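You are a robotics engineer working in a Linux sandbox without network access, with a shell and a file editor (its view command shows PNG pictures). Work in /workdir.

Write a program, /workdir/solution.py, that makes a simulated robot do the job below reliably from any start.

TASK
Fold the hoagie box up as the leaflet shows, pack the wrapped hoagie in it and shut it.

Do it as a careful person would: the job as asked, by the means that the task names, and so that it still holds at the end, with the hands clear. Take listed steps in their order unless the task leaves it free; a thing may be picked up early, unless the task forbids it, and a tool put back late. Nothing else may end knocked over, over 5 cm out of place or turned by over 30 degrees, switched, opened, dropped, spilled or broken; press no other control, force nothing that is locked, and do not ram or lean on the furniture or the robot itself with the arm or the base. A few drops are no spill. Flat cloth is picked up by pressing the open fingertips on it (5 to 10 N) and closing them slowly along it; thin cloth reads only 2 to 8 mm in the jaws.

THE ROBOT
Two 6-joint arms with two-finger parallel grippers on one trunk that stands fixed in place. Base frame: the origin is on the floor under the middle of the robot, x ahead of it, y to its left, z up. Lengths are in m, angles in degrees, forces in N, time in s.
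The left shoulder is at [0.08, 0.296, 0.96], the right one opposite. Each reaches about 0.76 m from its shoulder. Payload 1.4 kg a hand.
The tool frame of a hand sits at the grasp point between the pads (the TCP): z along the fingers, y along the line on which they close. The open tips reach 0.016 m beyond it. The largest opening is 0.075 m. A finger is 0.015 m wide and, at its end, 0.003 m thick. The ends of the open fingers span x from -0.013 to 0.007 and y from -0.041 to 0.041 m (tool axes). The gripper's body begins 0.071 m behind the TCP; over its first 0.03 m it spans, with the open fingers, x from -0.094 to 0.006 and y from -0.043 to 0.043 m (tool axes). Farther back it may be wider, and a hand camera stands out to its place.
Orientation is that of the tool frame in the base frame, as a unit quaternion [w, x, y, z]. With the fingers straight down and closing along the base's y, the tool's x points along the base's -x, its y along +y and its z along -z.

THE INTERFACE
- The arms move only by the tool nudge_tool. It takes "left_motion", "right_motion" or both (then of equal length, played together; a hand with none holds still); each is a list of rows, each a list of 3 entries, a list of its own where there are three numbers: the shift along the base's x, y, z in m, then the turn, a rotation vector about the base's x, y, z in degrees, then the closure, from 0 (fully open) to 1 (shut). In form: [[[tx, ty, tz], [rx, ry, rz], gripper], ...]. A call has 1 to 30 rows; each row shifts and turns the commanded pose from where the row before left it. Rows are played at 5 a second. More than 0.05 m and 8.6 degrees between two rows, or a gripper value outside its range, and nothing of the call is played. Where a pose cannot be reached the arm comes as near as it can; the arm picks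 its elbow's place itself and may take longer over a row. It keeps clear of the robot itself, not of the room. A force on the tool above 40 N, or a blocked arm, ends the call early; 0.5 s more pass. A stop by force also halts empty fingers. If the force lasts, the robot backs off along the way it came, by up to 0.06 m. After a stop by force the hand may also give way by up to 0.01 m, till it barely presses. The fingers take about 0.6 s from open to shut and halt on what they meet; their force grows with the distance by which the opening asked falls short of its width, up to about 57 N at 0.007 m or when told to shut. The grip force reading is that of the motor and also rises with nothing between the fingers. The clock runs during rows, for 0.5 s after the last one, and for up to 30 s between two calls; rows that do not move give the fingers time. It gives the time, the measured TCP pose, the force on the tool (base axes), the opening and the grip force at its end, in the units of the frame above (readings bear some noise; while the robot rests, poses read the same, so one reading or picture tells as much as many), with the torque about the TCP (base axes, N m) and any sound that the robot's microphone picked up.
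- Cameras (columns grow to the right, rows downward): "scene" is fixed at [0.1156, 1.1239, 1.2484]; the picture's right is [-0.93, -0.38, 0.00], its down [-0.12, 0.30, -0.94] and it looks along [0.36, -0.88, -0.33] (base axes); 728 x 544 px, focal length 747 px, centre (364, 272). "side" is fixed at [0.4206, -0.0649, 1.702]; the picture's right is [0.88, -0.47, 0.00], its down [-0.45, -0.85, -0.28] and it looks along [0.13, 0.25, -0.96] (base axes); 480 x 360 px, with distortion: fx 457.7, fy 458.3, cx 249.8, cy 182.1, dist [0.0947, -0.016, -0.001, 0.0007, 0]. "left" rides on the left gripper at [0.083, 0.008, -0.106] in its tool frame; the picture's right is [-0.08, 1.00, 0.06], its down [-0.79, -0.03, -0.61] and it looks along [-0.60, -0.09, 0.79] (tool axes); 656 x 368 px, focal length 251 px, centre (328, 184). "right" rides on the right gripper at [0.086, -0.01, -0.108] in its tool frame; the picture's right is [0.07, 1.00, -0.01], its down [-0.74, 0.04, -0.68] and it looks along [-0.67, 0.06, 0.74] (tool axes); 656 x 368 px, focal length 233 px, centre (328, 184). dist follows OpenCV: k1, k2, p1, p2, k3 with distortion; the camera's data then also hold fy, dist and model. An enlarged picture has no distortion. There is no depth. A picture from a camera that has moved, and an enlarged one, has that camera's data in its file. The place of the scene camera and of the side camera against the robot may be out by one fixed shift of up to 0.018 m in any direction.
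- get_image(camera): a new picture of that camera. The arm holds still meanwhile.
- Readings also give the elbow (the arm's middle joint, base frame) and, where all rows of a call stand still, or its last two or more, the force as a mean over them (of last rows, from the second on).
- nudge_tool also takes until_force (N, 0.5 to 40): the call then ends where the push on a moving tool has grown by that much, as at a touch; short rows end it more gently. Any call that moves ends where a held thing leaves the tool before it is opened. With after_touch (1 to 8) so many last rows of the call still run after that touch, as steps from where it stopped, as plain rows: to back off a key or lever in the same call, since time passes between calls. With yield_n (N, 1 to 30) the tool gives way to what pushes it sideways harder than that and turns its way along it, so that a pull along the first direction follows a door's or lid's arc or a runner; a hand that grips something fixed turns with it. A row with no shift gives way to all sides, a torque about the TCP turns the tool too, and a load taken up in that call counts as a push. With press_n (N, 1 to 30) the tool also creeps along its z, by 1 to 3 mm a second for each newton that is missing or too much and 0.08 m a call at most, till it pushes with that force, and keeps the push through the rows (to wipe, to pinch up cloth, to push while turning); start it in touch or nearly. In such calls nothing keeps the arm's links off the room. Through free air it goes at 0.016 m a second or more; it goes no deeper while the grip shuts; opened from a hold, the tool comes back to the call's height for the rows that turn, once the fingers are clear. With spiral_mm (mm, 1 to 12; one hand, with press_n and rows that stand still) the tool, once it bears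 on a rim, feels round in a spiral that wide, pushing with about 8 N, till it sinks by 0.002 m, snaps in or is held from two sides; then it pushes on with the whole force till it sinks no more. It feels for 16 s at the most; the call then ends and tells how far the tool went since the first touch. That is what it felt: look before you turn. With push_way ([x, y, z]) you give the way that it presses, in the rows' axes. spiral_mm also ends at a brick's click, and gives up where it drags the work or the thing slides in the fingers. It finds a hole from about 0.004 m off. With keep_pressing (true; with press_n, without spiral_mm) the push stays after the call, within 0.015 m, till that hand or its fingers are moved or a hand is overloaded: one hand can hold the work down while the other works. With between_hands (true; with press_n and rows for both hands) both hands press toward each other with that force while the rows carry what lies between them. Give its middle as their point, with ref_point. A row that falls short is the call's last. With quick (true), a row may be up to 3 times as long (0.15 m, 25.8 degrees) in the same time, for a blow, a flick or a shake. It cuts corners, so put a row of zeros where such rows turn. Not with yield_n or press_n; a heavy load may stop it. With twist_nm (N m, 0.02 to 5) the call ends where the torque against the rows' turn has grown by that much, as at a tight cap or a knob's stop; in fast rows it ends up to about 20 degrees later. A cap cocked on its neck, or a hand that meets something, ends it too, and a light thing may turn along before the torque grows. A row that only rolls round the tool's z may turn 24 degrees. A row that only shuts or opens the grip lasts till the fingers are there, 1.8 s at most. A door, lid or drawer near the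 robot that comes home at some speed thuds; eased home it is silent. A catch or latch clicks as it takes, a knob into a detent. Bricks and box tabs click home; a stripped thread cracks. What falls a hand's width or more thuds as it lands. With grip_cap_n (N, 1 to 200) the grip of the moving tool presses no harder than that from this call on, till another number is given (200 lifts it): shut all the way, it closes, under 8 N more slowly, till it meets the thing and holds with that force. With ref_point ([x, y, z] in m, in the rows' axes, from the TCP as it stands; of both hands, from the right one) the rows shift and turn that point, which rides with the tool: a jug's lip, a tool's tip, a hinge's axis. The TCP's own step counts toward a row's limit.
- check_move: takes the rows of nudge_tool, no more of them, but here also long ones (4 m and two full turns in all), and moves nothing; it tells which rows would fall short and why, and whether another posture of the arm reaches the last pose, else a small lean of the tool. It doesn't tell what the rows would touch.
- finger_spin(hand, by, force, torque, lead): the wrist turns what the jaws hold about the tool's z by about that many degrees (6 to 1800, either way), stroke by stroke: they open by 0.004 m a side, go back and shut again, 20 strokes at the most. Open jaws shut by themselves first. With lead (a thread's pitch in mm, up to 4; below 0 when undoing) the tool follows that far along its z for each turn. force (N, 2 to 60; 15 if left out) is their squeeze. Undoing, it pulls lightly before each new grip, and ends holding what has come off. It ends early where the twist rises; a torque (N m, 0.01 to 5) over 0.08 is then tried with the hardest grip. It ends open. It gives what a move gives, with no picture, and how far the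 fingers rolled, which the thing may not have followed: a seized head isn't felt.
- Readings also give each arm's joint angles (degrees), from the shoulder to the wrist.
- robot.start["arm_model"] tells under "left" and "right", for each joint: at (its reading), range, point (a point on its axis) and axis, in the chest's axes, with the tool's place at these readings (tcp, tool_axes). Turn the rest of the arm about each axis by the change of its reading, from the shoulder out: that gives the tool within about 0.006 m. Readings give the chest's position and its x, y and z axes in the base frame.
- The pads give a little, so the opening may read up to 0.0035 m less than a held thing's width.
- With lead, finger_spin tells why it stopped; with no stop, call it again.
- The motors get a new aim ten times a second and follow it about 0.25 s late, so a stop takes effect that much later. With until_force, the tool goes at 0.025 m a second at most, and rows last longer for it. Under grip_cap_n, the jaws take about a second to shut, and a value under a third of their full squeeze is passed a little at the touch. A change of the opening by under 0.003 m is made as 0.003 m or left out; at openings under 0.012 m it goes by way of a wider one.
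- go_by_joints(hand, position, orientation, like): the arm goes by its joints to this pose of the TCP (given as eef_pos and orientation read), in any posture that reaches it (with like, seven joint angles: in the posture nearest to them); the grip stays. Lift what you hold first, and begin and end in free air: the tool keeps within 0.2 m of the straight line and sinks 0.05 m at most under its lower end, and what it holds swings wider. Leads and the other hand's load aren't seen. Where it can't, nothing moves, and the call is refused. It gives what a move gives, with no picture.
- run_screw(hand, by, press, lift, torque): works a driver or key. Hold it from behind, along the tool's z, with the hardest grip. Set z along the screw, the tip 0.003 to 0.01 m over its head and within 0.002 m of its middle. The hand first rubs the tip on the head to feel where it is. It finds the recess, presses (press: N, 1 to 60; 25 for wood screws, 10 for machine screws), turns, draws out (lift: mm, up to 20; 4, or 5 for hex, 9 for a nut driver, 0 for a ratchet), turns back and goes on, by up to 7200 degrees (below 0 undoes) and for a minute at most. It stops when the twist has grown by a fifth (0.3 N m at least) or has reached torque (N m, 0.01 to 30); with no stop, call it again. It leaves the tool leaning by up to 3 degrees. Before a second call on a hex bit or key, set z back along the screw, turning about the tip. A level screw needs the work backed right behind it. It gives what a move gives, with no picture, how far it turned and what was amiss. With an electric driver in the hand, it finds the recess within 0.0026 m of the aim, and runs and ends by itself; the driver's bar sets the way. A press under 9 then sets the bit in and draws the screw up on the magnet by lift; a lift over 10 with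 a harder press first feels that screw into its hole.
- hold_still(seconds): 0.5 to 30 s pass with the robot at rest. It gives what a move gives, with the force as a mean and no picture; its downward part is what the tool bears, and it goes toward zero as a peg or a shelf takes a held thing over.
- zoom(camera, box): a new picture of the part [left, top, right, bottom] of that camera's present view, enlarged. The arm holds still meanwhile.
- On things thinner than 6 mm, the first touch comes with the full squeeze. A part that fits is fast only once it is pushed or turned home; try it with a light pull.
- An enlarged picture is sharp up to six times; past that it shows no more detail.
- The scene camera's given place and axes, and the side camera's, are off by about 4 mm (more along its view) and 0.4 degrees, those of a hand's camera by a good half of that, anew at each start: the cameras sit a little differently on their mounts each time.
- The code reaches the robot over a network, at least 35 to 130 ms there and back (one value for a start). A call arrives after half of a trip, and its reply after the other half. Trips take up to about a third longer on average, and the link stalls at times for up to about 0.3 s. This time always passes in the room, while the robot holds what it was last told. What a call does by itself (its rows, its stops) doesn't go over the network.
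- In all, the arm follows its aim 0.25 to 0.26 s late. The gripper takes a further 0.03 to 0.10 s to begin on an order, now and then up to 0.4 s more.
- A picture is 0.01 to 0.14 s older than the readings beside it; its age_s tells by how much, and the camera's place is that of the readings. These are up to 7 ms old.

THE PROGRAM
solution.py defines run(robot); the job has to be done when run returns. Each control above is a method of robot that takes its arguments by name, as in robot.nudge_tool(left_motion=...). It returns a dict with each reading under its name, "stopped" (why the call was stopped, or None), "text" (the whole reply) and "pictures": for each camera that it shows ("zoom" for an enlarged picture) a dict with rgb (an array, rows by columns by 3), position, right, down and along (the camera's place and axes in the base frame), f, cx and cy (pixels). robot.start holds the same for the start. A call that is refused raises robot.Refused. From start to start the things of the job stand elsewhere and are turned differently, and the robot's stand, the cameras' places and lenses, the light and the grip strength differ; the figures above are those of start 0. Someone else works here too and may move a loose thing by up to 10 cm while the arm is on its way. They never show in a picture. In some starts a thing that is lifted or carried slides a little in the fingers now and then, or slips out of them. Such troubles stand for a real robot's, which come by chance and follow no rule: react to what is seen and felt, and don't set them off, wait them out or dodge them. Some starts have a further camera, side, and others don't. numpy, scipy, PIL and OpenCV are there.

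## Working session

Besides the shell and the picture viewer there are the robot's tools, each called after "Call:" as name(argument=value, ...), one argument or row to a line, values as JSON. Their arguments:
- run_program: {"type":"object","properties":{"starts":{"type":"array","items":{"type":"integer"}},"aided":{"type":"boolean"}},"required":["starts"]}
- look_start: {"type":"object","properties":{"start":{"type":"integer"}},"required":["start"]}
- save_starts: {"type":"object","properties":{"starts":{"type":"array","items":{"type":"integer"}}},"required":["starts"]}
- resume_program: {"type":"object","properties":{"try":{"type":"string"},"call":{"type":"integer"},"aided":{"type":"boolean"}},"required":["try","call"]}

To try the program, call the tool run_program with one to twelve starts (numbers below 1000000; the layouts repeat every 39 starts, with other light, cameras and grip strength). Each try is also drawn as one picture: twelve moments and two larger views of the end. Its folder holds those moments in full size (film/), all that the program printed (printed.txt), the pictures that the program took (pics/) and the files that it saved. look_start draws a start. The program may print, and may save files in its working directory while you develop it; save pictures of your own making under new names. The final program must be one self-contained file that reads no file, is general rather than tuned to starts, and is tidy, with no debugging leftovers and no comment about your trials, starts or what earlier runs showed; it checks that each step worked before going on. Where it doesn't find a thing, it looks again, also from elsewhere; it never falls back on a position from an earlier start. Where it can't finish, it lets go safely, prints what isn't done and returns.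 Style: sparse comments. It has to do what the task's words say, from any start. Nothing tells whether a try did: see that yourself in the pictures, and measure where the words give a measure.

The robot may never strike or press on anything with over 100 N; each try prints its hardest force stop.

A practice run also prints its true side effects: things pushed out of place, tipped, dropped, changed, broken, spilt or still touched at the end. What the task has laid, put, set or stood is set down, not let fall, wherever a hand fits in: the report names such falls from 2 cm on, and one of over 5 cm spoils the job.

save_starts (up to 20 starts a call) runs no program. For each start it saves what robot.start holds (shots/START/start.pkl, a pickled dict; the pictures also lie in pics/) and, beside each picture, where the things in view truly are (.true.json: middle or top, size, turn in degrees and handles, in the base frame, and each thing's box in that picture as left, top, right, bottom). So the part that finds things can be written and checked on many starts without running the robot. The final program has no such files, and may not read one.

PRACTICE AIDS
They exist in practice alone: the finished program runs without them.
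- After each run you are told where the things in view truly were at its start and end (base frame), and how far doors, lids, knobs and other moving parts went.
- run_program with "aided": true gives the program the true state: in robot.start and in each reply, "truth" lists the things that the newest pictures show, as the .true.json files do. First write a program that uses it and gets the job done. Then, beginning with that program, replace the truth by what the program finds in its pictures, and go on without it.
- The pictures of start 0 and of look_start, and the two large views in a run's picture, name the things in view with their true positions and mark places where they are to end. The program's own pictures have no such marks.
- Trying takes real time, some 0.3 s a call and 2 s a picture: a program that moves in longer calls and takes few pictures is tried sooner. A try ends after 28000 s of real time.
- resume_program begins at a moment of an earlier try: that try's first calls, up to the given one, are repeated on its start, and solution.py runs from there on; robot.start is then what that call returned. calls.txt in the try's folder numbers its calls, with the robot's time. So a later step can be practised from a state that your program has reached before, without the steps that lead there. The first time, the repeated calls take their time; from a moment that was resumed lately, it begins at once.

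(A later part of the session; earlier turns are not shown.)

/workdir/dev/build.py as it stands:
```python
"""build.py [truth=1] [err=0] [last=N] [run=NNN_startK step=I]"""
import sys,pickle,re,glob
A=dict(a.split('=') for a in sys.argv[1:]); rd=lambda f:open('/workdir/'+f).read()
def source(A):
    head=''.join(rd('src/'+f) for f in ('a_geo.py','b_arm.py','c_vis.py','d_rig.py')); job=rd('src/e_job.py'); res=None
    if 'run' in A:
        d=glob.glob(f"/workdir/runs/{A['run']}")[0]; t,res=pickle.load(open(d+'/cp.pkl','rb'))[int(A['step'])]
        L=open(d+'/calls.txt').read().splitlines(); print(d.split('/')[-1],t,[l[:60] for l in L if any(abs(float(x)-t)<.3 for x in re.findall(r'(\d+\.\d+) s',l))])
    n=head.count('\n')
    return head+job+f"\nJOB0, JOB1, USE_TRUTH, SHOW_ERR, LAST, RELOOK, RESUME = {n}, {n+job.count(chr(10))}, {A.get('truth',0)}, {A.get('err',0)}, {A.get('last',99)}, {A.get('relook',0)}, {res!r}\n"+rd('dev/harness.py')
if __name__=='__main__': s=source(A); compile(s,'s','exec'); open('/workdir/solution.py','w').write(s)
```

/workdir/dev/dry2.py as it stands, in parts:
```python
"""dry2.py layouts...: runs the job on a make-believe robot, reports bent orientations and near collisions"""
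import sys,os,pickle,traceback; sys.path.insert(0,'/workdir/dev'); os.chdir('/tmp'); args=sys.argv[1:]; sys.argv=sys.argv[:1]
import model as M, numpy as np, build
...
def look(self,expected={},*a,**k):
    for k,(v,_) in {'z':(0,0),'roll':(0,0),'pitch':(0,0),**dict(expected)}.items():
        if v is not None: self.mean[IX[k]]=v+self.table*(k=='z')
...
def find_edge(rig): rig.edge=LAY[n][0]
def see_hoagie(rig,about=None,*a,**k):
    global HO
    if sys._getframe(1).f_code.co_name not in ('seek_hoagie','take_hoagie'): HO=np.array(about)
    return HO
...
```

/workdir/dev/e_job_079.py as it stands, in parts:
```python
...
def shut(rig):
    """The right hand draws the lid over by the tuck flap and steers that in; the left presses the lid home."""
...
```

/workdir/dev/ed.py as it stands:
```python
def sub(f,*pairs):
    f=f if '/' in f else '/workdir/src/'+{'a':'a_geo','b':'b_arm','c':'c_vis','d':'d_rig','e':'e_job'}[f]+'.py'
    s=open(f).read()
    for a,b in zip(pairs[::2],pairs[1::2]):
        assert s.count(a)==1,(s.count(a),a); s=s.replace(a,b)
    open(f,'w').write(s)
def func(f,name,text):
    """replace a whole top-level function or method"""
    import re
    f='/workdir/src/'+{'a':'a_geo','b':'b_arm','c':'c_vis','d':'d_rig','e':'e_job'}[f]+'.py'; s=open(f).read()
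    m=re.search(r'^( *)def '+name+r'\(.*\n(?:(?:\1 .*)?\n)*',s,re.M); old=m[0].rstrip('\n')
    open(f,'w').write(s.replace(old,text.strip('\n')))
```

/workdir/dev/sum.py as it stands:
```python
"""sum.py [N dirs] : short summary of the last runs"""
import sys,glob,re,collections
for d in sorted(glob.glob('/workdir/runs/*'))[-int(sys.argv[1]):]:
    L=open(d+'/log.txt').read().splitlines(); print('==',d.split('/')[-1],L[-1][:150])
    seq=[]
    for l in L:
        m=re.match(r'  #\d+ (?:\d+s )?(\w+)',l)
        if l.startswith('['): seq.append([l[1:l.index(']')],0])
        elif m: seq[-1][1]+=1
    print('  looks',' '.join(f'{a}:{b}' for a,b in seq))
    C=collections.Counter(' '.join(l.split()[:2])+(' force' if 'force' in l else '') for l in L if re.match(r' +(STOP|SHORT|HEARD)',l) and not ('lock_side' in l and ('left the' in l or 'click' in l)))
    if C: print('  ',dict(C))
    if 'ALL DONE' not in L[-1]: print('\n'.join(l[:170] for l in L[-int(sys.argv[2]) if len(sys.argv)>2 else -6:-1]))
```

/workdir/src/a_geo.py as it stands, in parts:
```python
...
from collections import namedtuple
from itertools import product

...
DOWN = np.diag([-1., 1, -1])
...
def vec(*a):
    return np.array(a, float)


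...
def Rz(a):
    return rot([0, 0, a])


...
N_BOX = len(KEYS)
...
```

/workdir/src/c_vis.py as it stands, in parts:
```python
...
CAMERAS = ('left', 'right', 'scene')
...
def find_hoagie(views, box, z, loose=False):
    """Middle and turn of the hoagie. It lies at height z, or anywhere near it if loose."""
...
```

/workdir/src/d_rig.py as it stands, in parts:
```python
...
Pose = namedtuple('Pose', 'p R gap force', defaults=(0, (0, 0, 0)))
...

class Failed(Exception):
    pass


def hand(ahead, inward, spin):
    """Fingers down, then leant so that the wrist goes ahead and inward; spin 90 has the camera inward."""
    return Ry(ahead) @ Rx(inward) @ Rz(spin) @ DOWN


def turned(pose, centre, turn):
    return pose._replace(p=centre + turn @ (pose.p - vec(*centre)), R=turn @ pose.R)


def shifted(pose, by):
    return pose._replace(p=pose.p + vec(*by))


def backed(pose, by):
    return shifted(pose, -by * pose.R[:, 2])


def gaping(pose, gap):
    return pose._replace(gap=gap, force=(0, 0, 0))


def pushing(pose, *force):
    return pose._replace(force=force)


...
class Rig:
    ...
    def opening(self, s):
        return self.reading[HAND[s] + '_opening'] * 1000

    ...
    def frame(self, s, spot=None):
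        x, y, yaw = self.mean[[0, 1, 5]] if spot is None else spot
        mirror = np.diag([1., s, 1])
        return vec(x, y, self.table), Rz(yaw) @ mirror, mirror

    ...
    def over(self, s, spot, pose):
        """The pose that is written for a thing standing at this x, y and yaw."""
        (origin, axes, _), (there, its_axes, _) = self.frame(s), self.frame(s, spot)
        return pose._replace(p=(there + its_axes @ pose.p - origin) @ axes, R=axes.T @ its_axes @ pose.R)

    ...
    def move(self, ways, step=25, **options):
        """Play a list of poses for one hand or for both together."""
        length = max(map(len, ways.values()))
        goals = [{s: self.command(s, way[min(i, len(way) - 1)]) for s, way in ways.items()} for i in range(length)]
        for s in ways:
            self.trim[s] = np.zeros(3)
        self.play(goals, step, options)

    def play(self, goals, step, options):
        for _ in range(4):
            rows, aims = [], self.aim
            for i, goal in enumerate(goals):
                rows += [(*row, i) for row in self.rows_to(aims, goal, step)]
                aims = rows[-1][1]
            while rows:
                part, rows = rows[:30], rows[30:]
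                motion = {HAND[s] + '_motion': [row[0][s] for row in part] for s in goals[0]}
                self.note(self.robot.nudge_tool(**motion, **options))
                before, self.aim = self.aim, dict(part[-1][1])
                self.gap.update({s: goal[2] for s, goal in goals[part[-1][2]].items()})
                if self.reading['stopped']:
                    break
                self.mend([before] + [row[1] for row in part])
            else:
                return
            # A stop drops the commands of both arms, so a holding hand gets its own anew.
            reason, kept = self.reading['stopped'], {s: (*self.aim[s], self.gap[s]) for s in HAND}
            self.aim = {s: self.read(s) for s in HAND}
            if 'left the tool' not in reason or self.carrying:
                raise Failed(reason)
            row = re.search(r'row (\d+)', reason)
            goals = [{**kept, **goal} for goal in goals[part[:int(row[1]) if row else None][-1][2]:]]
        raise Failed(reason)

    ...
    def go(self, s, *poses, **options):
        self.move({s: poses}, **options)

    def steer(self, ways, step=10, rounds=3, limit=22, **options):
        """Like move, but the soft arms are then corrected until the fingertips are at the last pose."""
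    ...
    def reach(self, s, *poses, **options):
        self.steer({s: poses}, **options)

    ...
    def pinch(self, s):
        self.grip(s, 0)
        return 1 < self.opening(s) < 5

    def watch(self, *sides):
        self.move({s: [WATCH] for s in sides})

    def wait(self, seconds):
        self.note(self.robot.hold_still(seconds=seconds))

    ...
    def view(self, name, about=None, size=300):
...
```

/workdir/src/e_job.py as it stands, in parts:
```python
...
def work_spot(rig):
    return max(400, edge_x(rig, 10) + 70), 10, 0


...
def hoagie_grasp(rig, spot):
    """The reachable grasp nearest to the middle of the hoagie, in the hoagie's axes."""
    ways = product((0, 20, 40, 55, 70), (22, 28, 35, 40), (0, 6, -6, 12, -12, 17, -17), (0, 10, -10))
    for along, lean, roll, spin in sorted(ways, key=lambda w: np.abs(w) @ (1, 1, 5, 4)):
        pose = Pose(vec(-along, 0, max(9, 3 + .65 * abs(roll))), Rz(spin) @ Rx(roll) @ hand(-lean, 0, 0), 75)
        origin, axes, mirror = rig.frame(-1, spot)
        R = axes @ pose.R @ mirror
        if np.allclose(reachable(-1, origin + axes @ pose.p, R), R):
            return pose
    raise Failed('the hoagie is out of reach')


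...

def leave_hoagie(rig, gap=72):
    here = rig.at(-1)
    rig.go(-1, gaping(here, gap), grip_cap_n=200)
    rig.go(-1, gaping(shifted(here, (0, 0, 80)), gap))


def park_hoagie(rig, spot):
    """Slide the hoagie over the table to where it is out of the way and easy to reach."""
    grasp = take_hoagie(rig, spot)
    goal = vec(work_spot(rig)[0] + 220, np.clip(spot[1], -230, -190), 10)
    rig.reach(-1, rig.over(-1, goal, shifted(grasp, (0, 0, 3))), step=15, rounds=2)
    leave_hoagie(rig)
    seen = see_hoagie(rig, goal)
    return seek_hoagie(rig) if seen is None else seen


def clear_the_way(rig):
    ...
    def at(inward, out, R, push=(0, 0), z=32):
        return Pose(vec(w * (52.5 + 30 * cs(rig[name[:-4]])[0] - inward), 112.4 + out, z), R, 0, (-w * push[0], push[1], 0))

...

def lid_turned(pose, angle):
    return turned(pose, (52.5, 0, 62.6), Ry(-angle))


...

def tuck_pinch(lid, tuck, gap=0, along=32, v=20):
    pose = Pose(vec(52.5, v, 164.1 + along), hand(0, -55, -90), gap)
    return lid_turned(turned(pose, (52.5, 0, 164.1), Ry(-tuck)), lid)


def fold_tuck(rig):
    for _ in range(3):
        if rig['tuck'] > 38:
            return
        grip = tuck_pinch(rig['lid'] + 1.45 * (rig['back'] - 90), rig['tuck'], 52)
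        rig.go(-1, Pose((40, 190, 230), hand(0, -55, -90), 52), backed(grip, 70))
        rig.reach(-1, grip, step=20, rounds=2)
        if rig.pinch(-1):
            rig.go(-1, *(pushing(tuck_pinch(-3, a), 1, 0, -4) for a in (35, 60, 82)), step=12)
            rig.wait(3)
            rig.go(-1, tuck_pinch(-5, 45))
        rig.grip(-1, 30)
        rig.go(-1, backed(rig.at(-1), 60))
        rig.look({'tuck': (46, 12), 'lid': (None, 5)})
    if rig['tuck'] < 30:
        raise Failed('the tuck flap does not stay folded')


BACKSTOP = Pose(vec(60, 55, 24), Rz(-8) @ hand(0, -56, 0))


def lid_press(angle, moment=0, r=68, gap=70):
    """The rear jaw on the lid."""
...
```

```bash
cd /workdir && cat > /tmp/p.py <<'EOF'
import sys,re; sys.path.insert(0,'/workdir/dev')
from ed import *
sub('d',"class Failed(Exception):\n    pass\n","class Failed(Exception):\n    pass\n\n\nclass Slipped(Failed):\n    pass\n",
"self.mean[[0, 1, 5]] if spot is None else spot\n","self.mean[[0, 1, 5]] if spot is None else spot[:3]\n",
"""            if 'left the tool' not in reason or self.carrying:
                raise Failed(reason)
""","""            if 'left the tool' not in reason:
                raise Failed(reason)
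            if self.carrying:
                raise Slipped(reason)
""")
func('e','see_hoagie','''
def see_hoagie(rig, about, height=None):
    """The hoagie's x, y, yaw and height over the table. It lies on the table unless a rough height is given."""
    views = [rig.view(name, vec(*about[:2], rig.table + 30), 250) for name in CAMERAS[height is None:]]
    found = find_hoagie(views, rig.mean[:N_BOX], rig.table + 22.5 + (height or 0), height is not None)
    if found:
        (x, y, z), yaw = found
        radial = np.degrees(np.arctan2(y + 300, x - 60))
        return vec(x, y, radial + (yaw - radial + 90) % 180 - 90, z - rig.table - 22.5)
''')
func('e','seek_hoagie','''
def seek_hoagie(rig, about=None):
    spot = None if about is None else see_hoagie(rig, about)
    for x, y in ((480, -190), (430, -300), (480, -100), (330, -250)):
        if spot is None:
            rig.go(-1, rig.over(-1, (x, y, 10), Pose((0, 0, 170), hand(-20, 0, 0), 75)))
            spot = see_hoagie(rig, (x + 120, y + 60))
    if spot is None:
        raise Failed('the hoagie was not found')
    return spot
''')
sub('e',"max(9, 3 + .65 * abs(roll)))","max(9, 3 + .65 * abs(roll), spot[3]))")
func('e','take_hoagie','''
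def hover(rig, spot, gap=75):
    rig.go(-1, rig.over(-1, spot, gaping(shifted(hoagie_grasp(rig, spot), (-18, 0, 85)), gap)), grip_cap_n=200)


def grasp_hoagie(rig, spot, gap=75):
    grasp = gaping(hoagie_grasp(rig, spot), gap)
    rig.reach(-1, rig.over(-1, spot, shifted(grasp, (0, 0, 58))), step=20)
    rig.reach(-1, rig.over(-1, spot, grasp), rounds=2, limit=10)
    rig.grip(-1, 0, grip_cap_n=6)
    rig.wait(1)
    rig.carrying = 35 < rig.opening(-1) < 64
    return gaping(shifted(grasp, (0, 0, -max(spot[3] - 9, 0))), 0)


def take_hoagie(rig, spot):
    for _ in range(6):
        hover(rig, spot)
        spot, before = seek_hoagie(rig, spot), spot
        if np.linalg.norm(spot - before) < 15:
            grasp = grasp_hoagie(rig, spot)
            if rig.carrying:
                return grasp
            leave_hoagie(rig)
    raise Failed('the hoagie could not be grasped')
''')
func('e','leave_hoagie','''
def leave_hoagie(rig, gap=72):
    here, rig.carrying = gaping(rig.at(-1), gap), False
    rig.go(-1, here, grip_cap_n=200)
    rig.go(-1, shifted(here, (0, 0, 55)), backed(shifted(here, (0, 0, 55)), 40))
''')
func('e','park_hoagie','''
def park_hoagie(rig, spot):
    """Slide the hoagie over the table to where it is out of the way and easy to reach."""
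    grasp = take_hoagie(rig, spot)
    goal = vec(work_spot(rig)[0] + 220, np.clip(spot[1], -230, -190), 10)
    with suppress(Slipped):
        rig.reach(-1, rig.over(-1, goal, shifted(grasp, (0, 0, 3))), step=15, rounds=2)
    leave_hoagie(rig)
    return seek_hoagie(rig, goal)
''')
func('e','pack','''
def off_middle(rig, spot):
    return rig.over(-1, spot, Pose(vec(0, 0, spot[3]), DOWN)).p


def carry_in(rig, grasp, from_table):
    def carried(u, v, z, yaw=90):
        return shifted(turned(grasp, (0, 0, 0), Rz(-yaw)), (u, v, z))

    rig.reach(-1, shifted(rig.at(-1), (0, 0, 14)), step=8)
    if from_table:
        rig.reach(-1, carried(110, 250, 14, 45), carried(-3, 235, 14), step=20, rounds=2)
        rig.look()
        rig.reach(-1, carried(-3, 225, 76), step=20, rounds=2)
    height = 76 if from_table else rig.at(-1).p[2] - grasp.p[2]
    rig.reach(-1, carried(-3, 0, height), step=20)
    seen = see_hoagie(rig, rig.mean, height)
    slid = 0 if seen is None else np.clip(off_middle(rig, seen)[1], -25, 25)
    rig.reach(-1, carried(-3, -slid, height), carried(0, -slid, min(height, 40)))
    rig.reach(-1, carried(2, -slid, 3), rounds=2)


def pack(rig):
    spot = seek_hoagie(rig)
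    for attempt in range(8):
        off = abs(off_middle(rig, spot))
        if (off < (28, 7 + attempt, 13)).all():
            rig.watch(-1)
            rig.look()
            return
        outside = off[0] > 60 or off[1] > 115
        if outside and hoagie_grasp(rig, spot).p[0] < -21:
            spot = park_hoagie(rig, spot)
            continue
        grasp = take_hoagie(rig, spot) if outside else grasp_hoagie(rig, spot, 68)
        with suppress(Slipped):
            if rig.carrying:
                carry_in(rig, grasp, outside)
        leave_hoagie(rig, 66)
        spot = see_hoagie(rig, rig.mean, 3)
        if spot is None or np.linalg.norm(off_middle(rig, spot)) > 140:
            spot = seek_hoagie(rig)
    raise Failed('the hoagie could not be put in the box')
''')
func('e','fold_tuck','''
def fold_tuck(rig):
    """A left fingertip behind the box keeps it from sliding, from here on until the lid is shut."""
    rig.go(1, shifted(BACKSTOP, (22, 140, 70)), shifted(BACKSTOP, (22, 0, 0)))
    for attempt in range(3):
        grip = tuck_pinch(rig['lid'] + 1.45 * (rig['back'] - 90), rig['tuck'], 52, 35)
        rig.go(-1, Pose((40, 190, 230), hand(0, -55, -90), 52), backed(grip, 70))
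        rig.steer({1: [shifted(BACKSTOP, (2, 0, 0))], -1: [grip]}, 20)
        if rig.pinch(-1):
            rig.move({1: [pushing(BACKSTOP, -1.5, 0, 0)],
                      -1: [pushing(tuck_pinch(-5, a), 1, 0, -6) for a in (35, 60, 84 + 6 * attempt)]}, 12)
            rig.wait(3)
            rig.move({1: [shifted(BACKSTOP, (3, 0, 0))], -1: [tuck_pinch(-5, 45)]})
        rig.grip(-1, 30)
        rig.go(-1, backed(rig.at(-1), 60))
        rig.look({'tuck': (44, 12), 'lid': (None, 7)}, {})
        if rig['tuck'] > 36 - 3 * attempt:
            return
    raise Failed('the tuck flap does not stay folded')
''')
sub('e',"BACKSTOP = Pose(vec(60, 55, 24), Rz(-8) @ hand(0, -56, 0))\n\n\n","",
"def lid_turned(","BACKSTOP = Pose(vec(60, 55, 24), Rz(-8) @ hand(0, -56, 0))\n\n\ndef lid_turned(",
"along=32, v=20)","along=32, v=5)")
sub('a',"from itertools","from contextlib import suppress\nfrom itertools")
EOF
python /tmp/p.py; python dev/build.py truth=1 err=1; cat dev/dry2.py | head -60
```

```text
"""dry2.py layouts...: runs the job on a make-believe robot, reports bent orientations and near collisions"""
import sys,os,pickle,traceback; sys.path.insert(0,'/workdir/dev'); os.chdir('/tmp'); args=sys.argv[1:]; sys.argv=sys.argv[:1]
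import model as M, numpy as np, build
from scipy.spatial import cKDTree
exec(compile(build.source({}),'s','exec')); LAY=pickle.load(open('/workdir/dev/layouts.pkl','rb')); _loaded=loaded; W={}
def warn(k,v):
    k=(D['step'],where(),k)
    if k not in W or v<W[k][0]: W[k]=(v,n)
def loaded(s,tip,R,f):
    p,Q=_loaded(s,tip,R,f); a=np.linalg.norm(rotvec(reachable(s,p,Q)@Q.T))
    if a>3: warn('LR'[s<0]+' loadbend',-a)
    return tip,R
_cmd=Rig.command
def command(self,s,pose):
    o=_cmd(self,s,pose); _,ax,m=self.frame(s); a=np.linalg.norm(rotvec(o[1]@(ax@pose.R@m).T))
    if a>5 and D['step']: warn('LR'[s<0]+' bend',-a)
    return o
Rig.command=command
class Fake:
    def __init__(s): s.P={1:(vec(300,200,980),DOWN),-1:(vec(300,-150,980),DOWN)}; s.g={1:0,-1:0}; s.t=0; s.start=dict(s.rd(),pictures={'scene':None})
    def rd(s):
        r={'t':s.t,'stopped':None,'heard':'click' if 'lock_side' in where() else None}
        for k,h in HAND.items():
            q=Rotation.from_matrix(s.P[k][1]).as_quat(); r.update({h+'_eef_pos':s.P[k][0]/1000,h+'_orientation':[q[3],*q[:3]],h+'_opening':max(.075*(1-s.g[k]),.045 if 'hoagie' in where() or 'pack' in where() else .002),h+'_gripper_force':5,h+'_contact_force':[0,0,0]})
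        return r
    def hold_still(s,seconds): s.t+=seconds; return s.rd()
    def nudge_tool(s,left_motion=None,right_motion=None,**kw):
        ms={k:m for k,m in ((1,left_motion),(-1,right_motion)) if m}; s.t+=.6; N=len(left_motion or right_motion)
        for i in range(N):
            s.t+=.2
            for k,m in ms.items():
                d,a,g=m[i]; assert np.linalg.norm(d)<=.05 and np.linalg.norm(a)<=8.6
                s.P[k]=(s.P[k][0]+1000*np.array(d),rot(a)@s.P[k][1]); s.g[k]=g
            if (N-1-i)%2: continue
            H={k:M.hand(p+16*R[:,2],R,s.g[k]) for k,(p,R) in s.P.items()}; fr=panel_frames(rig.mean[:N_BOX]); T={({'L':'Lid'}.get(nm,nm)):(R,t) for nm,R,t in zip(['base']+SHORT[6:],*fr)}
            for k in ms:
                c='LR'[k<0]; p,R=s.P[k]; q=M.ik(k,p+16*R[:,2],R)
                if not q['pts']: warn(c+' REACH',515-q['L']); continue
                if abs(q['j'][4])>70: warn(c+' j5',-abs(q['j'][4]))
                if q['j'][2]>168: warn(c+' j3',-q['j'][2])
                A=M.arm(q['pts'],20); d=(np.hypot(np.maximum(A[:,0]-150,0),np.maximum(abs(A[:,2]-867)-26,0))-A[:,3]).min()
                if d<15: warn(c+' arm/stand',d)
                for part,P in H[k].items():
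                    P=P[::4]; d=np.hypot(np.maximum(P[:,0]-150,0),np.maximum(abs(P[:,2]-867)-26,0)).min()
                    if d<15: warn(f'{c} {part}/stand',d)
                    Q=P if part[0]!='f' else P[np.linalg.norm(P-p,axis=1)>50]
                    if Q[:,2].min()-rig.table<5: warn(f'{c} {part}/table',Q[:,2].min()-rig.table)
                    if part[0]!='f':
                        for pn in ('Lid','T','lw','rw','F','B','lo','ro','li','ri'):
                            d=M.pdist(P,pn,T).min()
                            if d<4: warn(f'{c} {part}/{pn}',d)
            a,b=[np.vstack(list(H[k].values())) for k in H]; d=cKDTree(a[::4]).query(b[::9],distance_upper_bound=30)[0].min()
            if d<18: warn('hands',d)
        return s.rd()
def look(self,expected={},*a,**k):
    for k,(v,_) in {'z':(0,0),'roll':(0,0),'pitch':(0,0),**dict(expected)}.items():
        if v is not None: self.mean[IX[k]]=v+self.table*(k=='z')
Rig.look=look
def find_blank(rig): rig.mean[[0,1,2,5]]=LAY[n][1]; rig.table=rig.mean[2]
def find_edge(rig): rig.edge=LAY[n][0]
```

Call:
run_program(
  starts=[38,29,8,15,4,2],
  aided=true,
)

```text
start 38: the program ran to its end; ended at 35 s after 41 calls; force stops 0; side effects: none; picture: runs/087_start38/film.png
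truly, at the start (base frame, m): hoagie box middle [0.337, 0.125, 0.749], turned -107.0 degrees; wrapped hoagie middle [0.497, -0.157, 0.77], turned -9.0 degrees; hoagie box inside top [0.341, 0.124, 0.751], turned -107.0 degrees; hoagie box front wall middle [0.258, 0.149, 0.749], turned to -0.0 degrees (shut 90.0, open 0.0); hoagie box back wall middle [0.417, 0.101, 0.749], turned to -0.0 degrees (shut 90.0, open 0.0); hoagie box left front ear middle [0.298, 0.278, 0.749], turned to -0.0 degrees (shut 90.0, open 0.0); hoagie box left outer wall middle [0.379, 0.265, 0.749], turned to -0.0 degrees (shut 90.0, open 0.0); hoagie box right front ear middle [0.22, 0.019, 0.749], turned to -0.0 degrees (shut 90.0, open 0.0); hoagie box right outer wall middle [0.295, -0.015, 0.749], turned to 0.0 degrees (shut 90.0, open 0.0); hoagie box left wall top middle [0.389, 0.298, 0.749], turned to 0.0 degrees (shut 90.0, open 0.0); hoagie box left back ear middle [0.454, 0.231, 0.749], turned to 0.0 degrees (shut 90.0, open 0.0); hoagie box right back ear middle [0.376, -0.028, 0.749], turned to 0.0 degrees (shut 90.0, open 0.0); hoagie box right wall top middle [0.285, -0.048, 0.749], turned to 0.0 degrees (shut 90.0, open 0.0); hoagie box lid middle [0.495, 0.078, 0.749], turned to -0.0 degrees (shut 90.0, open 0.0); hoagie box left inner wall middle [0.398, 0.33, 0.749], turned to 0.0 degrees (shut 90.0, open 0.0); hoagie box right inner wall middle [0.276, -0.08, 0.749], turned to 0.0 degrees (shut 90.0, open 0.0)
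truly, at the end (base frame, m): hoagie box middle [0.337, 0.125, 0.749], turned -107.0 degrees; wrapped hoagie middle [0.497, -0.157, 0.77], turned -9.0 degrees; hoagie box inside top [0.341, 0.124, 0.751], turned -107.0 degrees; hoagie box left front ear middle [0.298, 0.278, 0.749], turned to -0.0 degrees (shut 90.0, open 0.0); hoagie box left outer wall middle [0.379, 0.265, 0.749], turned to -0.0 degrees (shut 90.0, open 0.0); hoagie box left wall top middle [0.389, 0.298, 0.749], turned to 0.0 degrees (shut 90.0, open 0.0); hoagie box left inner wall middle [0.398, 0.33, 0.749], turned to 0.0 degrees (shut 90.0, open 0.0); hoagie box left back ear middle [0.454, 0.231, 0.749], turned to 0.0 degrees (shut 90.0, open 0.0); hoagie box front wall middle [0.258, 0.149, 0.749], turned to -0.0 degrees (shut 90.0, open 0.0); hoagie box right lid wing middle [0.458, -0.044, 0.749], turned to 0.0 degrees (shut 90.0, open 0.0); hoagie box right back ear middle [0.376, -0.028, 0.749], turned to 0.0 degrees (shut 90.0, open 0.0); hoagie box back wall middle [0.417, 0.101, 0.749], turned to -0.0 degrees (shut 90.0, open 0.0); hoagie box left lid wing middle [0.531, 0.199, 0.749], turned to 0.0 degrees (shut 90.0, open 0.0); hoagie box right inner wall middle [0.276, -0.08, 0.749], turned to 0.0 degrees (shut 90.0, open 0.0); hoagie box right wall top middle [0.285, -0.048, 0.749], turned to 0.0 degrees (shut 90.0, open 0.0); hoagie box right outer wall middle [0.295, -0.015, 0.749], turned to 0.0 degrees (shut 90.0, open 0.0)
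truly, parts that move: hoagie box front wall turns from 90 (shut) to 0 (open) degrees: -0 at the start, -0 to -0 on the way, -0 at the end; hoagie box back wall turns from 90 (shut) to 0 (open) degrees: -0 at the start, -0 to -0 on the way, -0 at the end; hoagie box left front ear turns from 90 (shut) to 0 (open) degrees: -0 at the start, -0 to -0 on the way, -0 at the end; hoagie box left outer wall turns from 90 (shut) to 0 (open) degrees: -0 at the start, -0 to -0 on the way, -0 at the end; hoagie box right front ear turns from 90 (shut) to 0 (open) degrees: -0 at the start, -0 to -0 on the way, -0 at the end; hoagie box right outer wall turns from 90 (shut) to 0 (open) degrees: 0 at the start, 0 to 0 on the way, 0 at the end; hoagie box left wall top turns from 90 (shut) to 0 (open) degrees: 0 at the start, 0 to 0 on the way, 0 at the end; hoagie box left back ear turns from 90 (shut) to 0 (open) degrees: 0 at the start, 0 to 0 on the way, 0 at the end

start 29: the program ran to its end; ended at 34 s after 41 calls; force stops 0; side effects: none; picture: runs/087_start29/film.png
truly, at the start (base frame, m): hoagie box middle [0.304, 0.204, 0.745], turned -89.0 degrees; wrapped hoagie middle [0.553, -0.054, 0.766], turned 15.0 degrees; hoagie box inside top [0.308, 0.204, 0.746], turned -89.0 degrees; hoagie box left back ear middle [0.382, 0.341, 0.745], turned to 0.0 degrees (shut 90.0, open 0.0); hoagie box left outer wall middle [0.3, 0.35, 0.745], turned to -0.0 degrees (shut 90.0, open 0.0); hoagie box left wall top middle [0.299, 0.384, 0.745], turned to 0.0 degrees (shut 90.0, open 0.0); hoagie box back wall middle [0.387, 0.205, 0.745], turned to -0.0 degrees (shut 90.0, open 0.0); hoagie box left lid wing middle [0.465, 0.334, 0.745], turned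 to 0.0 degrees (shut 90.0, open 0.0); hoagie box left inner wall middle [0.299, 0.417, 0.745], turned to 0.0 degrees (shut 90.0, open 0.0); hoagie box left front ear middle [0.219, 0.337, 0.745], turned to -0.0 degrees (shut 90.0, open 0.0); hoagie box lid middle [0.468, 0.207, 0.745], turned to -0.0 degrees (shut 90.0, open 0.0); hoagie box front wall middle [0.221, 0.202, 0.745], turned to -0.0 degrees (shut 90.0, open 0.0); hoagie box tuck flap middle [0.546, 0.209, 0.745], turned to -0.0 degrees (shut 90.0, open 0.0); hoagie box right back ear middle [0.388, 0.07, 0.745], turned to 0.0 degrees (shut 90.0, open 0.0); hoagie box right outer wall middle [0.307, 0.057, 0.745], turned to 0.0 degrees (shut 90.0, open 0.0); hoagie box right lid wing middle [0.471, 0.08, 0.745], turned to 0.0 degrees (shut 90.0, open 0.0)
truly, at the end (base frame, m): hoagie box middle [0.304, 0.204, 0.745], turned -89.0 degrees; wrapped hoagie middle [0.553, -0.054, 0.766], turned 15.0 degrees; hoagie box inside top [0.308, 0.204, 0.746], turned -89.0 degrees; hoagie box left outer wall middle [0.3, 0.35, 0.745], turned to -0.0 degrees (shut 90.0, open 0.0); hoagie box left back ear middle [0.382, 0.341, 0.745], turned to 0.0 degrees (shut 90.0, open 0.0); hoagie box left wall top middle [0.299, 0.384, 0.745], turned to 0.0 degrees (shut 90.0, open 0.0); hoagie box back wall middle [0.387, 0.205, 0.745], turned to -0.0 degrees (shut 90.0, open 0.0); hoagie box left front ear middle [0.219, 0.337, 0.745], turned to -0.0 degrees (shut 90.0, open 0.0); hoagie box left inner wall middle [0.299, 0.417, 0.745], turned to 0.0 degrees (shut 90.0, open 0.0); hoagie box left lid wing middle [0.465, 0.334, 0.745], turned to 0.0 degrees (shut 90.0, open 0.0); hoagie box front wall middle [0.221,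 0.202, 0.745], turned to -0.0 degrees (shut 90.0, open 0.0); hoagie box lid middle [0.468, 0.207, 0.745], turned to -0.0 degrees (shut 90.0, open 0.0); hoagie box tuck flap middle [0.546, 0.209, 0.745], turned to -0.0 degrees (shut 90.0, open 0.0); hoagie box right back ear middle [0.388, 0.07, 0.745], turned to 0.0 degrees (shut 90.0, open 0.0); hoagie box right outer wall middle [0.307, 0.057, 0.745], turned to 0.0 degrees (shut 90.0, open 0.0); hoagie box right front ear middle [0.225, 0.066, 0.745], turned to -0.0 degrees (shut 90.0, open 0.0)
truly, parts that move: hoagie box left back ear turns from 90 (shut) to 0 (open) degrees: 0 at the start, 0 to 0 on the way, 0 at the end; hoagie box left outer wall turns from 90 (shut) to 0 (open) degrees: -0 at the start, -0 to -0 on the way, -0 at the end; hoagie box left wall top turns from 90 (shut) to 0 (open) degrees: 0 at the start, 0 to 0 on the way, 0 at the end; hoagie box back wall turns from 90 (shut) to 0 (open) degrees: -0 at the start, -0 to -0 on the way, -0 at the end; hoagie box left lid wing turns from 90 (shut) to 0 (open) degrees: 0 at the start, 0 to 0 on the way, 0 at the end; hoagie box left inner wall turns from 90 (shut) to 0 (open) degrees: 0 at the start, 0 to 0 on the way, 0 at the end; hoagie box left front ear turns from 90 (shut) to 0 (open) degrees: -0 at the start, -0 to -0 on the way, -0 at the end; hoagie box lid turns from 90 (shut) to 0 (open) degrees: -0 at the start, -0 to -0 on the way, -0 at the end

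start 8: the program ran to its end; ended at 37 s after 41 calls; force stops 0; side effects: none; picture: runs/087_start8/film.png
truly, at the start (base frame, m): hoagie box middle [0.441, 0.307, 0.736], turned -125.0 degrees; wrapped hoagie middle [0.677, 0.005, 0.757], turned -2.0 degrees; hoagie box inside top [0.445, 0.304, 0.737], turned -125.0 degrees; hoagie box right front ear middle [0.297, 0.243, 0.736], turned to -0.0 degrees (shut 90.0, open 0.0); hoagie box right outer wall middle [0.357, 0.187, 0.736], turned to -0.0 degrees (shut 90.0, open 0.0); hoagie box front wall middle [0.374, 0.355, 0.736], turned to -0.0 degrees (shut 90.0, open 0.0); hoagie box right wall top middle [0.337, 0.159, 0.736], turned to 0.0 degrees (shut 90.0, open 0.0); hoagie box right inner wall middle [0.318, 0.132, 0.736], turned to 0.0 degrees (shut 90.0, open 0.0); hoagie box right back ear middle [0.43, 0.149, 0.736], turned to 0.0 degrees (shut 90.0, open 0.0); hoagie box back wall middle [0.509, 0.259, 0.736], turned to -0.0 degrees (shut 90.0, open 0.0); hoagie box left front ear middle [0.453, 0.464, 0.736], turned to -0.0 degrees (shut 90.0, open 0.0); hoagie box right lid wing middle [0.503, 0.108, 0.736], turned to 0.0 degrees (shut 90.0, open 0.0); hoagie box left outer wall middle [0.526, 0.426, 0.736], turned to -0.0 degrees (shut 90.0, open 0.0); hoagie box lid middle [0.576, 0.212, 0.736], turned to -0.0 degrees (shut 90.0, open 0.0); hoagie box left wall top middle [0.545, 0.454, 0.736], turned to 0.0 degrees (shut 90.0, open 0.0); hoagie box left back ear middle [0.586, 0.37, 0.736], turned to 0.0 degrees (shut 90.0, open 0.0)
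truly, at the end (base frame, m): hoagie box middle [0.441, 0.307, 0.736], turned -125.0 degrees; wrapped hoagie middle [0.677, 0.005, 0.757], turned -2.0 degrees; hoagie box inside top [0.445, 0.304, 0.737], turned -125.0 degrees; hoagie box front wall middle [0.374, 0.355, 0.736], turned to -0.0 degrees (shut 90.0, open 0.0); hoagie box right front ear middle [0.297, 0.243, 0.736], turned to -0.0 degrees (shut 90.0, open 0.0); hoagie box right outer wall middle [0.357, 0.187, 0.736], turned to -0.0 degrees (shut 90.0, open 0.0); hoagie box right wall top middle [0.337, 0.159, 0.736], turned to 0.0 degrees (shut 90.0, open 0.0); hoagie box back wall middle [0.509, 0.259, 0.736], turned to -0.0 degrees (shut 90.0, open 0.0); hoagie box right back ear middle [0.43, 0.149, 0.736], turned to 0.0 degrees (shut 90.0, open 0.0); hoagie box right inner wall middle [0.318, 0.132, 0.736], turned to 0.0 degrees (shut 90.0, open 0.0); hoagie box left front ear middle [0.453, 0.464, 0.736], turned to -0.0 degrees (shut 90.0, open 0.0); hoagie box left outer wall middle [0.526, 0.426, 0.736], turned to -0.0 degrees (shut 90.0, open 0.0); hoagie box lid middle [0.576, 0.212, 0.736], turned to -0.0 degrees (shut 90.0, open 0.0); hoagie box right lid wing middle [0.503, 0.108, 0.736], turned to 0.0 degrees (shut 90.0, open 0.0); hoagie box left back ear middle [0.586, 0.37, 0.736], turned to 0.0 degrees (shut 90.0, open 0.0); hoagie box left wall top middle [0.545, 0.454, 0.736], turned to 0.0 degrees (shut 90.0, open 0.0)
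truly, parts that move: hoagie box right front ear turns from 90 (shut) to 0 (open) degrees: -0 at the start, -0 to -0 on the way, -0 at the end; hoagie box right outer wall turns from 90 (shut) to 0 (open) degrees: -0 at the start, -0 to -0 on the way, -0 at the end; hoagie box front wall turns from 90 (shut) to 0 (open) degrees: -0 at the start, -0 to -0 on the way, -0 at the end; hoagie box right wall top turns from 90 (shut) to 0 (open) degrees: 0 at the start, 0 to 0 on the way, 0 at the end; hoagie box right inner wall turns from 90 (shut) to 0 (open) degrees: 0 at the start, 0 to 0 on the way, 0 at the end; hoagie box right back ear turns from 90 (shut) to 0 (open) degrees: 0 at the start, 0 to 0 on the way, 0 at the end; hoagie box back wall turns from 90 (shut) to 0 (open) degrees: -0 at the start, -0 to -0 on the way, -0 at the end; hoagie box left front ear turns from 90 (shut) to 0 (open) degrees: -0 at the start, -0 to -0 on the way, -0 at the end

start 15: the program ran to its end; ended at 32 s after 41 calls; force stops 0; side effects: none; picture: runs/087_start15/film.png
truly, at the start (base frame, m): hoagie box middle [0.48, 0.209, 0.745], turned -72.0 degrees; wrapped hoagie middle [0.723, -0.004, 0.766], turned -5.0 degrees; hoagie box inside top [0.484, 0.21, 0.747], turned -72.0 degrees; hoagie box left front ear middle [0.361, 0.313, 0.745], turned to -0.0 degrees (shut 90.0, open 0.0); hoagie box front wall middle [0.401, 0.183, 0.745], turned to -0.0 degrees (shut 90.0, open 0.0); hoagie box left outer wall middle [0.435, 0.348, 0.745], turned to -0.0 degrees (shut 90.0, open 0.0); hoagie box left wall top middle [0.425, 0.38, 0.745], turned to 0.0 degrees (shut 90.0, open 0.0); hoagie box right front ear middle [0.444, 0.055, 0.745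], turned to -0.0 degrees (shut 90.0, open 0.0); hoagie box left inner wall middle [0.415, 0.412, 0.745], turned to 0.0 degrees (shut 90.0, open 0.0); hoagie box left back ear middle [0.516, 0.363, 0.745], turned to 0.0 degrees (shut 90.0, open 0.0); hoagie box right wall top middle [0.535, 0.037, 0.745], turned to 0.0 degrees (shut 90.0, open 0.0); hoagie box right inner wall middle [0.545, 0.005, 0.745], turned to 0.0 degrees (shut 90.0, open 0.0); hoagie box back wall middle [0.559, 0.234, 0.745], turned to -0.0 degrees (shut 90.0, open 0.0); hoagie box right outer wall middle [0.525, 0.069, 0.745], turned to -0.0 degrees (shut 90.0, open 0.0); hoagie box left lid wing middle [0.598, 0.38, 0.745], turned to 0.0 degrees (shut 90.0, open 0.0); hoagie box lid middle [0.637, 0.259, 0.745], turned to -0.0 degrees (shut 90.0, open 0.0)
truly, at the end (base frame, m): hoagie box middle [0.48, 0.209, 0.745], turned -72.0 degrees; wrapped hoagie middle [0.723, -0.004, 0.766], turned -5.0 degrees; hoagie box inside top [0.484, 0.21, 0.747], turned -72.0 degrees; hoagie box left front ear middle [0.361, 0.313, 0.745], turned to -0.0 degrees (shut 90.0, open 0.0); hoagie box left outer wall middle [0.435, 0.348, 0.745], turned to -0.0 degrees (shut 90.0, open 0.0); hoagie box left wall top middle [0.425, 0.38, 0.745], turned to 0.0 degrees (shut 90.0, open 0.0); hoagie box left inner wall middle [0.415, 0.412, 0.745], turned to 0.0 degrees (shut 90.0, open 0.0); hoagie box front wall middle [0.401, 0.183, 0.745], turned to -0.0 degrees (shut 90.0, open 0.0); hoagie box left back ear middle [0.516, 0.363, 0.745], turned to 0.0 degrees (shut 90.0, open 0.0); hoagie box back wall middle [0.559, 0.234, 0.745], turned to -0.0 degrees (shut 90.0, open 0.0); hoagie box right inner wall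 middle [0.545, 0.005, 0.745], turned to 0.0 degrees (shut 90.0, open 0.0); hoagie box left lid wing middle [0.598, 0.38, 0.745], turned to 0.0 degrees (shut 90.0, open 0.0); hoagie box right wall top middle [0.535, 0.037, 0.745], turned to 0.0 degrees (shut 90.0, open 0.0); hoagie box right front ear middle [0.444, 0.055, 0.745], turned to -0.0 degrees (shut 90.0, open 0.0); hoagie box lid middle [0.637, 0.259, 0.745], turned to -0.0 degrees (shut 90.0, open 0.0); hoagie box right outer wall middle [0.525, 0.069, 0.745], turned to -0.0 degrees (shut 90.0, open 0.0)
truly, parts that move: hoagie box left front ear turns from 90 (shut) to 0 (open) degrees: -0 at the start, -0 to -0 on the way, -0 at the end; hoagie box front wall turns from 90 (shut) to 0 (open) degrees: -0 at the start, -0 to -0 on the way, -0 at the end; hoagie box left outer wall turns from 90 (shut) to 0 (open) degrees: -0 at the start, -0 to -0 on the way, -0 at the end; hoagie box left wall top turns from 90 (shut) to 0 (open) degrees: 0 at the start, 0 to 0 on the way, 0 at the end; hoagie box right front ear turns from 90 (shut) to 0 (open) degrees: -0 at the start, -0 to -0 on the way, -0 at the end; hoagie box left inner wall turns from 90 (shut) to 0 (open) degrees: 0 at the start, 0 to 0 on the way, 0 at the end; hoagie box left back ear turns from 90 (shut) to 0 (open) degrees: 0 at the start, 0 to 0 on the way, 0 at the end; hoagie box right wall top turns from 90 (shut) to 0 (open) degrees: 0 at the start, 0 to 0 on the way, 0 at the end

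start 4: the program ran to its end; ended at 37 s after 41 calls; force stops 0; side effects: none; picture: runs/087_start4/film.png
truly, at the start (base frame, m): hoagie box middle [0.457, 0.195, 0.747], turned -52.0 degrees; wrapped hoagie middle [0.648, -0.074, 0.768], turned -18.0 degrees; hoagie box inside top [0.46, 0.198, 0.749], turned -52.0 degrees; hoagie box left front ear middle [0.309, 0.251, 0.747], turned to -0.0 degrees (shut 90.0, open 0.0); hoagie box left outer wall middle [0.366, 0.31, 0.747], turned to -0.0 degrees (shut 90.0, open 0.0); hoagie box left wall top middle [0.345, 0.337, 0.747], turned to 0.0 degrees (shut 90.0, open 0.0); hoagie box front wall middle [0.392, 0.144, 0.747], turned to -0.0 degrees (shut 90.0, open 0.0); hoagie box left inner wall middle [0.325, 0.363, 0.747], turned to 0.0 degrees (shut 90.0, open 0.0); hoagie box left back ear middle [0.437, 0.352, 0.747], turned to 0.0 degrees (shut 90.0, open 0.0); hoagie box back wall middle [0.522, 0.247, 0.747], turned to -0.0 degrees (shut 90.0, open 0.0); hoagie box left lid wing middle [0.507, 0.397, 0.747], turned to 0.0 degrees (shut 90.0, open 0.0); hoagie box right front ear middle [0.477, 0.038, 0.747], turned to -0.0 degrees (shut 90.0, open 0.0); hoagie box lid middle [0.586, 0.297, 0.747], turned to -0.0 degrees (shut 90.0, open 0.0); hoagie box right outer wall middle [0.548, 0.08, 0.747], turned to 0.0 degrees (shut 90.0, open 0.0); hoagie box right back ear middle [0.605, 0.14, 0.747], turned to 0.0 degrees (shut 90.0, open 0.0); hoagie box right wall top middle [0.569, 0.054, 0.747], turned to 0.0 degrees (shut 90.0, open 0.0)
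truly, at the end (base frame, m): hoagie box middle [0.457, 0.195, 0.747], turned -52.0 degrees; wrapped hoagie middle [0.648, -0.074, 0.768], turned -18.0 degrees; hoagie box inside top [0.46, 0.198, 0.749], turned -52.0 degrees; hoagie box left outer wall middle [0.366, 0.31, 0.747], turned to -0.0 degrees (shut 90.0, open 0.0); hoagie box left wall top middle [0.345, 0.337, 0.747], turned to 0.0 degrees (shut 90.0, open 0.0); hoagie box left front ear middle [0.309, 0.251, 0.747], turned to -0.0 degrees (shut 90.0, open 0.0); hoagie box left inner wall middle [0.325, 0.363, 0.747], turned to 0.0 degrees (shut 90.0, open 0.0); hoagie box left back ear middle [0.437, 0.352, 0.747], turned to 0.0 degrees (shut 90.0, open 0.0); hoagie box front wall middle [0.392, 0.144, 0.747], turned to -0.0 degrees (shut 90.0, open 0.0); hoagie box back wall middle [0.522, 0.247, 0.747], turned to -0.0 degrees (shut 90.0, open 0.0); hoagie box left lid wing middle [0.507, 0.397, 0.747], turned to 0.0 degrees (shut 90.0, open 0.0); hoagie box lid middle [0.586, 0.297, 0.747], turned to -0.0 degrees (shut 90.0, open 0.0); hoagie box right front ear middle [0.477, 0.038, 0.747], turned to -0.0 degrees (shut 90.0, open 0.0); hoagie box right inner wall middle [0.59, 0.028, 0.747], turned to 0.0 degrees (shut 90.0, open 0.0); hoagie box right wall top middle [0.569, 0.054, 0.747], turned to 0.0 degrees (shut 90.0, open 0.0); hoagie box right outer wall middle [0.548, 0.08, 0.747], turned to 0.0 degrees (shut 90.0, open 0.0)
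truly, parts that move: hoagie box left front ear turns from 90 (shut) to 0 (open) degrees: -0 at the start, -0 to -0 on the way, -0 at the end; hoagie box left outer wall turns from 90 (shut) to 0 (open) degrees: -0 at the start, -0 to -0 on the way, -0 at the end; hoagie box left wall top turns from 90 (shut) to 0 (open) degrees: 0 at the start, 0 to 0 on the way, 0 at the end; hoagie box front wall turns from 90 (shut) to 0 (open) degrees: -0 at the start, -0 to -0 on the way, -0 at the end; hoagie box left inner wall turns from 90 (shut) to 0 (open) degrees: 0 at the start, 0 to 0 on the way, 0 at the end; hoagie box left back ear turns from 90 (shut) to 0 (open) degrees: 0 at the start, 0 to 0 on the way, 0 at the end; hoagie box back wall turns from 90 (shut) to 0 (open) degrees: -0 at the start, -0 to -0 on the way, -0 at the end; hoagie box left lid wing turns from 90 (shut) to 0 (open) degrees: 0 at the start, 0 to 0 on the way, 0 at the end

start 2: the program ran to its end; ended at 35 s after 41 calls; force stops 0; side effects: none; picture: runs/087_start2/film.png
truly, at the start (base frame, m): hoagie box middle [0.476, 0.092, 0.746], turned -89.0 degrees; wrapped hoagie middle [0.637, -0.142, 0.767], turned 20.0 degrees; hoagie box inside top [0.48, 0.092, 0.747], turned -89.0 degrees; hoagie box left front ear middle [0.393, 0.227, 0.746], turned to -0.0 degrees (shut 90.0, open 0.0); hoagie box front wall middle [0.393, 0.091, 0.746], turned to -0.0 degrees (shut 90.0, open 0.0); hoagie box left outer wall middle [0.475, 0.239, 0.746], turned to -0.0 degrees (shut 90.0, open 0.0); hoagie box left wall top middle [0.474, 0.272, 0.746], turned to 0.0 degrees (shut 90.0, open 0.0); hoagie box left inner wall middle [0.474, 0.306, 0.746], turned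 to 0.0 degrees (shut 90.0, open 0.0); hoagie box left back ear middle [0.556, 0.228, 0.746], turned to 0.0 degrees (shut 90.0, open 0.0); hoagie box back wall middle [0.559, 0.093, 0.746], turned to -0.0 degrees (shut 90.0, open 0.0); hoagie box right front ear middle [0.396, -0.044, 0.746], turned to -0.0 degrees (shut 90.0, open 0.0); hoagie box right outer wall middle [0.478, -0.054, 0.746], turned to 0.0 degrees (shut 90.0, open 0.0); hoagie box left lid wing middle [0.639, 0.221, 0.746], turned to 0.0 degrees (shut 90.0, open 0.0); hoagie box right wall top middle [0.478, -0.088, 0.746], turned to 0.0 degrees (shut 90.0, open 0.0); hoagie box lid middle [0.641, 0.094, 0.746], turned to -0.0 degrees (shut 90.0, open 0.0); hoagie box right back ear middle [0.559, -0.043, 0.746], turned to 0.0 degrees (shut 90.0, open 0.0)
truly, at the end (base frame, m): hoagie box middle [0.476, 0.092, 0.746], turned -89.0 degrees; wrapped hoagie middle [0.637, -0.142, 0.767], turned 20.0 degrees; hoagie box inside top [0.48, 0.092, 0.747], turned -89.0 degrees; hoagie box left front ear middle [0.393, 0.227, 0.746], turned to -0.0 degrees (shut 90.0, open 0.0); hoagie box left wall top middle [0.474, 0.272, 0.746], turned to 0.0 degrees (shut 90.0, open 0.0); hoagie box left outer wall middle [0.475, 0.239, 0.746], turned to -0.0 degrees (shut 90.0, open 0.0); hoagie box left inner wall middle [0.474, 0.306, 0.746], turned to 0.0 degrees (shut 90.0, open 0.0); hoagie box right inner wall middle [0.478, -0.121, 0.746], turned to 0.0 degrees (shut 90.0, open 0.0); hoagie box right wall top middle [0.478, -0.088, 0.746], turned to 0.0 degrees (shut 90.0, open 0.0); hoagie box front wall middle [0.393, 0.091, 0.746], turned to -0.0 degrees (shut 90.0, open 0.0); hoagie box right outer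 wall middle [0.478, -0.054, 0.746], turned to 0.0 degrees (shut 90.0, open 0.0); hoagie box left back ear middle [0.556, 0.228, 0.746], turned to 0.0 degrees (shut 90.0, open 0.0); hoagie box right front ear middle [0.396, -0.044, 0.746], turned to -0.0 degrees (shut 90.0, open 0.0); hoagie box right back ear middle [0.559, -0.043, 0.746], turned to 0.0 degrees (shut 90.0, open 0.0); hoagie box right lid wing middle [0.642, -0.033, 0.746], turned to 0.0 degrees (shut 90.0, open 0.0); hoagie box back wall middle [0.559, 0.093, 0.746], turned to -0.0 degrees (shut 90.0, open 0.0)
truly, parts that move: hoagie box left front ear turns from 90 (shut) to 0 (open) degrees: -0 at the start, -0 to -0 on the way, -0 at the end; hoagie box front wall turns from 90 (shut) to 0 (open) degrees: -0 at the start, -0 to -0 on the way, -0 at the end; hoagie box left outer wall turns from 90 (shut) to 0 (open) degrees: -0 at the start, -0 to -0 on the way, -0 at the end; hoagie box left wall top turns from 90 (shut) to 0 (open) degrees: 0 at the start, 0 to 0 on the way, 0 at the end; hoagie box left inner wall turns from 90 (shut) to 0 (open) degrees: 0 at the start, 0 to 0 on the way, 0 at the end; hoagie box left back ear turns from 90 (shut) to 0 (open) degrees: 0 at the start, 0 to 0 on the way, 0 at the end; hoagie box back wall turns from 90 (shut) to 0 (open) degrees: -0 at the start, -0 to -0 on the way, -0 at the end; hoagie box right front ear turns from 90 (shut) to 0 (open) degrees: -0 at the start, -0 to -0 on the way, -0 at the end
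```

```bash
cd /workdir && python dev/sum.py 6
```

```text
== 087_start15  32s
  looks 0:1 1:1
                          ~~~~^^^^^^^^^^^^
  File "solution.py", line 835, in clear_the_way
    corners = np.array(list(product((-88, 88), (-25, 25), (0,)))) @ Rz(spot[2]).T + spot
              ~~~~~~~~~~~~~~~~~~~~~~~~~~~~~~~~~~~~~~~~~~~~~~~~~~~~~~~~~~~~~~~~~~~~^~~~~~
ValueError: operands could not be broadcast together with shapes (4,3) (4,) 
== 087_start2  34s
  looks 0:1 1:1
                          ~~~~^^^^^^^^^^^^
  File "solution.py", line 835, in clear_the_way
    corners = np.array(list(product((-88, 88), (-25, 25), (0,)))) @ Rz(spot[2]).T + spot
              ~~~~~~~~~~~~~~~~~~~~~~~~~~~~~~~~~~~~~~~~~~~~~~~~~~~~~~~~~~~~~~~~~~~~^~~~~~
ValueError: operands could not be broadcast together with shapes (4,3) (4,) 
== 087_start29  34s
  looks 0:1 1:1
                          ~~~~^^^^^^^^^^^^
  File "solution.py", line 835, in clear_the_way
    corners = np.array(list(product((-88, 88), (-25, 25), (0,)))) @ Rz(spot[2]).T + spot
              ~~~~~~~~~~~~~~~~~~~~~~~~~~~~~~~~~~~~~~~~~~~~~~~~~~~~~~~~~~~~~~~~~~~~^~~~~~
ValueError: operands could not be broadcast together with shapes (4,3) (4,) 
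== 087_start38  34s
  looks 0:1 1:1
                          ~~~~^^^^^^^^^^^^
  File "solution.py", line 835, in clear_the_way
    corners = np.array(list(product((-88, 88), (-25, 25), (0,)))) @ Rz(spot[2]).T + spot
              ~~~~~~~~~~~~~~~~~~~~~~~~~~~~~~~~~~~~~~~~~~~~~~~~~~~~~~~~~~~~~~~~~~~~^~~~~~
ValueError: operands could not be broadcast together with shapes (4,3) (4,) 
== 087_start4  37s
  looks 0:1 1:1
                          ~~~~^^^^^^^^^^^^
  File "solution.py", line 835, in clear_the_way
    corners = np.array(list(product((-88, 88), (-25, 25), (0,)))) @ Rz(spot[2]).T + spot
              ~~~~~~~~~~~~~~~~~~~~~~~~~~~~~~~~~~~~~~~~~~~~~~~~~~~~~~~~~~~~~~~~~~~~^~~~~~
ValueError: operands could not be broadcast together with shapes (4,3) (4,) 
== 087_start8  37s
  looks 0:1 1:1
                          ~~~~^^^^^^^^^^^^
  File "solution.py", line 835, in clear_the_way
    corners = np.array(list(product((-88, 88), (-25, 25), (0,)))) @ Rz(spot[2]).T + spot
              ~~~~~~~~~~~~~~~~~~~~~~~~~~~~~~~~~~~~~~~~~~~~~~~~~~~~~~~~~~~~~~~~~~~~^~~~~~
ValueError: operands could not be broadcast together with shapes (4,3) (4,) 
```

```bash
cd /workdir && python - <<'EOF'
import sys; sys.path.insert(0,'/workdir/dev')
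from ed import *
sub('e',"@ Rz(spot[2]).T + spot\n","@ Rz(spot[2]).T + spot[:3]\n")
EOF
sed -n 61,100p dev/dry2.py
```

```text
def see_hoagie(rig,about=None,*a,**k):
    global HO
    if sys._getframe(1).f_code.co_name not in ('seek_hoagie','take_hoagie'): HO=np.array(about)
    return HO
for n in map(int,args):
    f=Fake(); rig=Rig(f); HO=LAY[n][2][[0,1,3]]
    for i,(name,step,*a) in enumerate(STEPS): D['step']=i; step(rig,*a)
    print(n,'time',int(f.t))
import itertools
for k,g in itertools.groupby(sorted(W),key=lambda k:k[:2]): print(*k,' '.join(f'[{q[2]} {W[q][0]:.0f} @{W[q][1]}]' for q in g))
```

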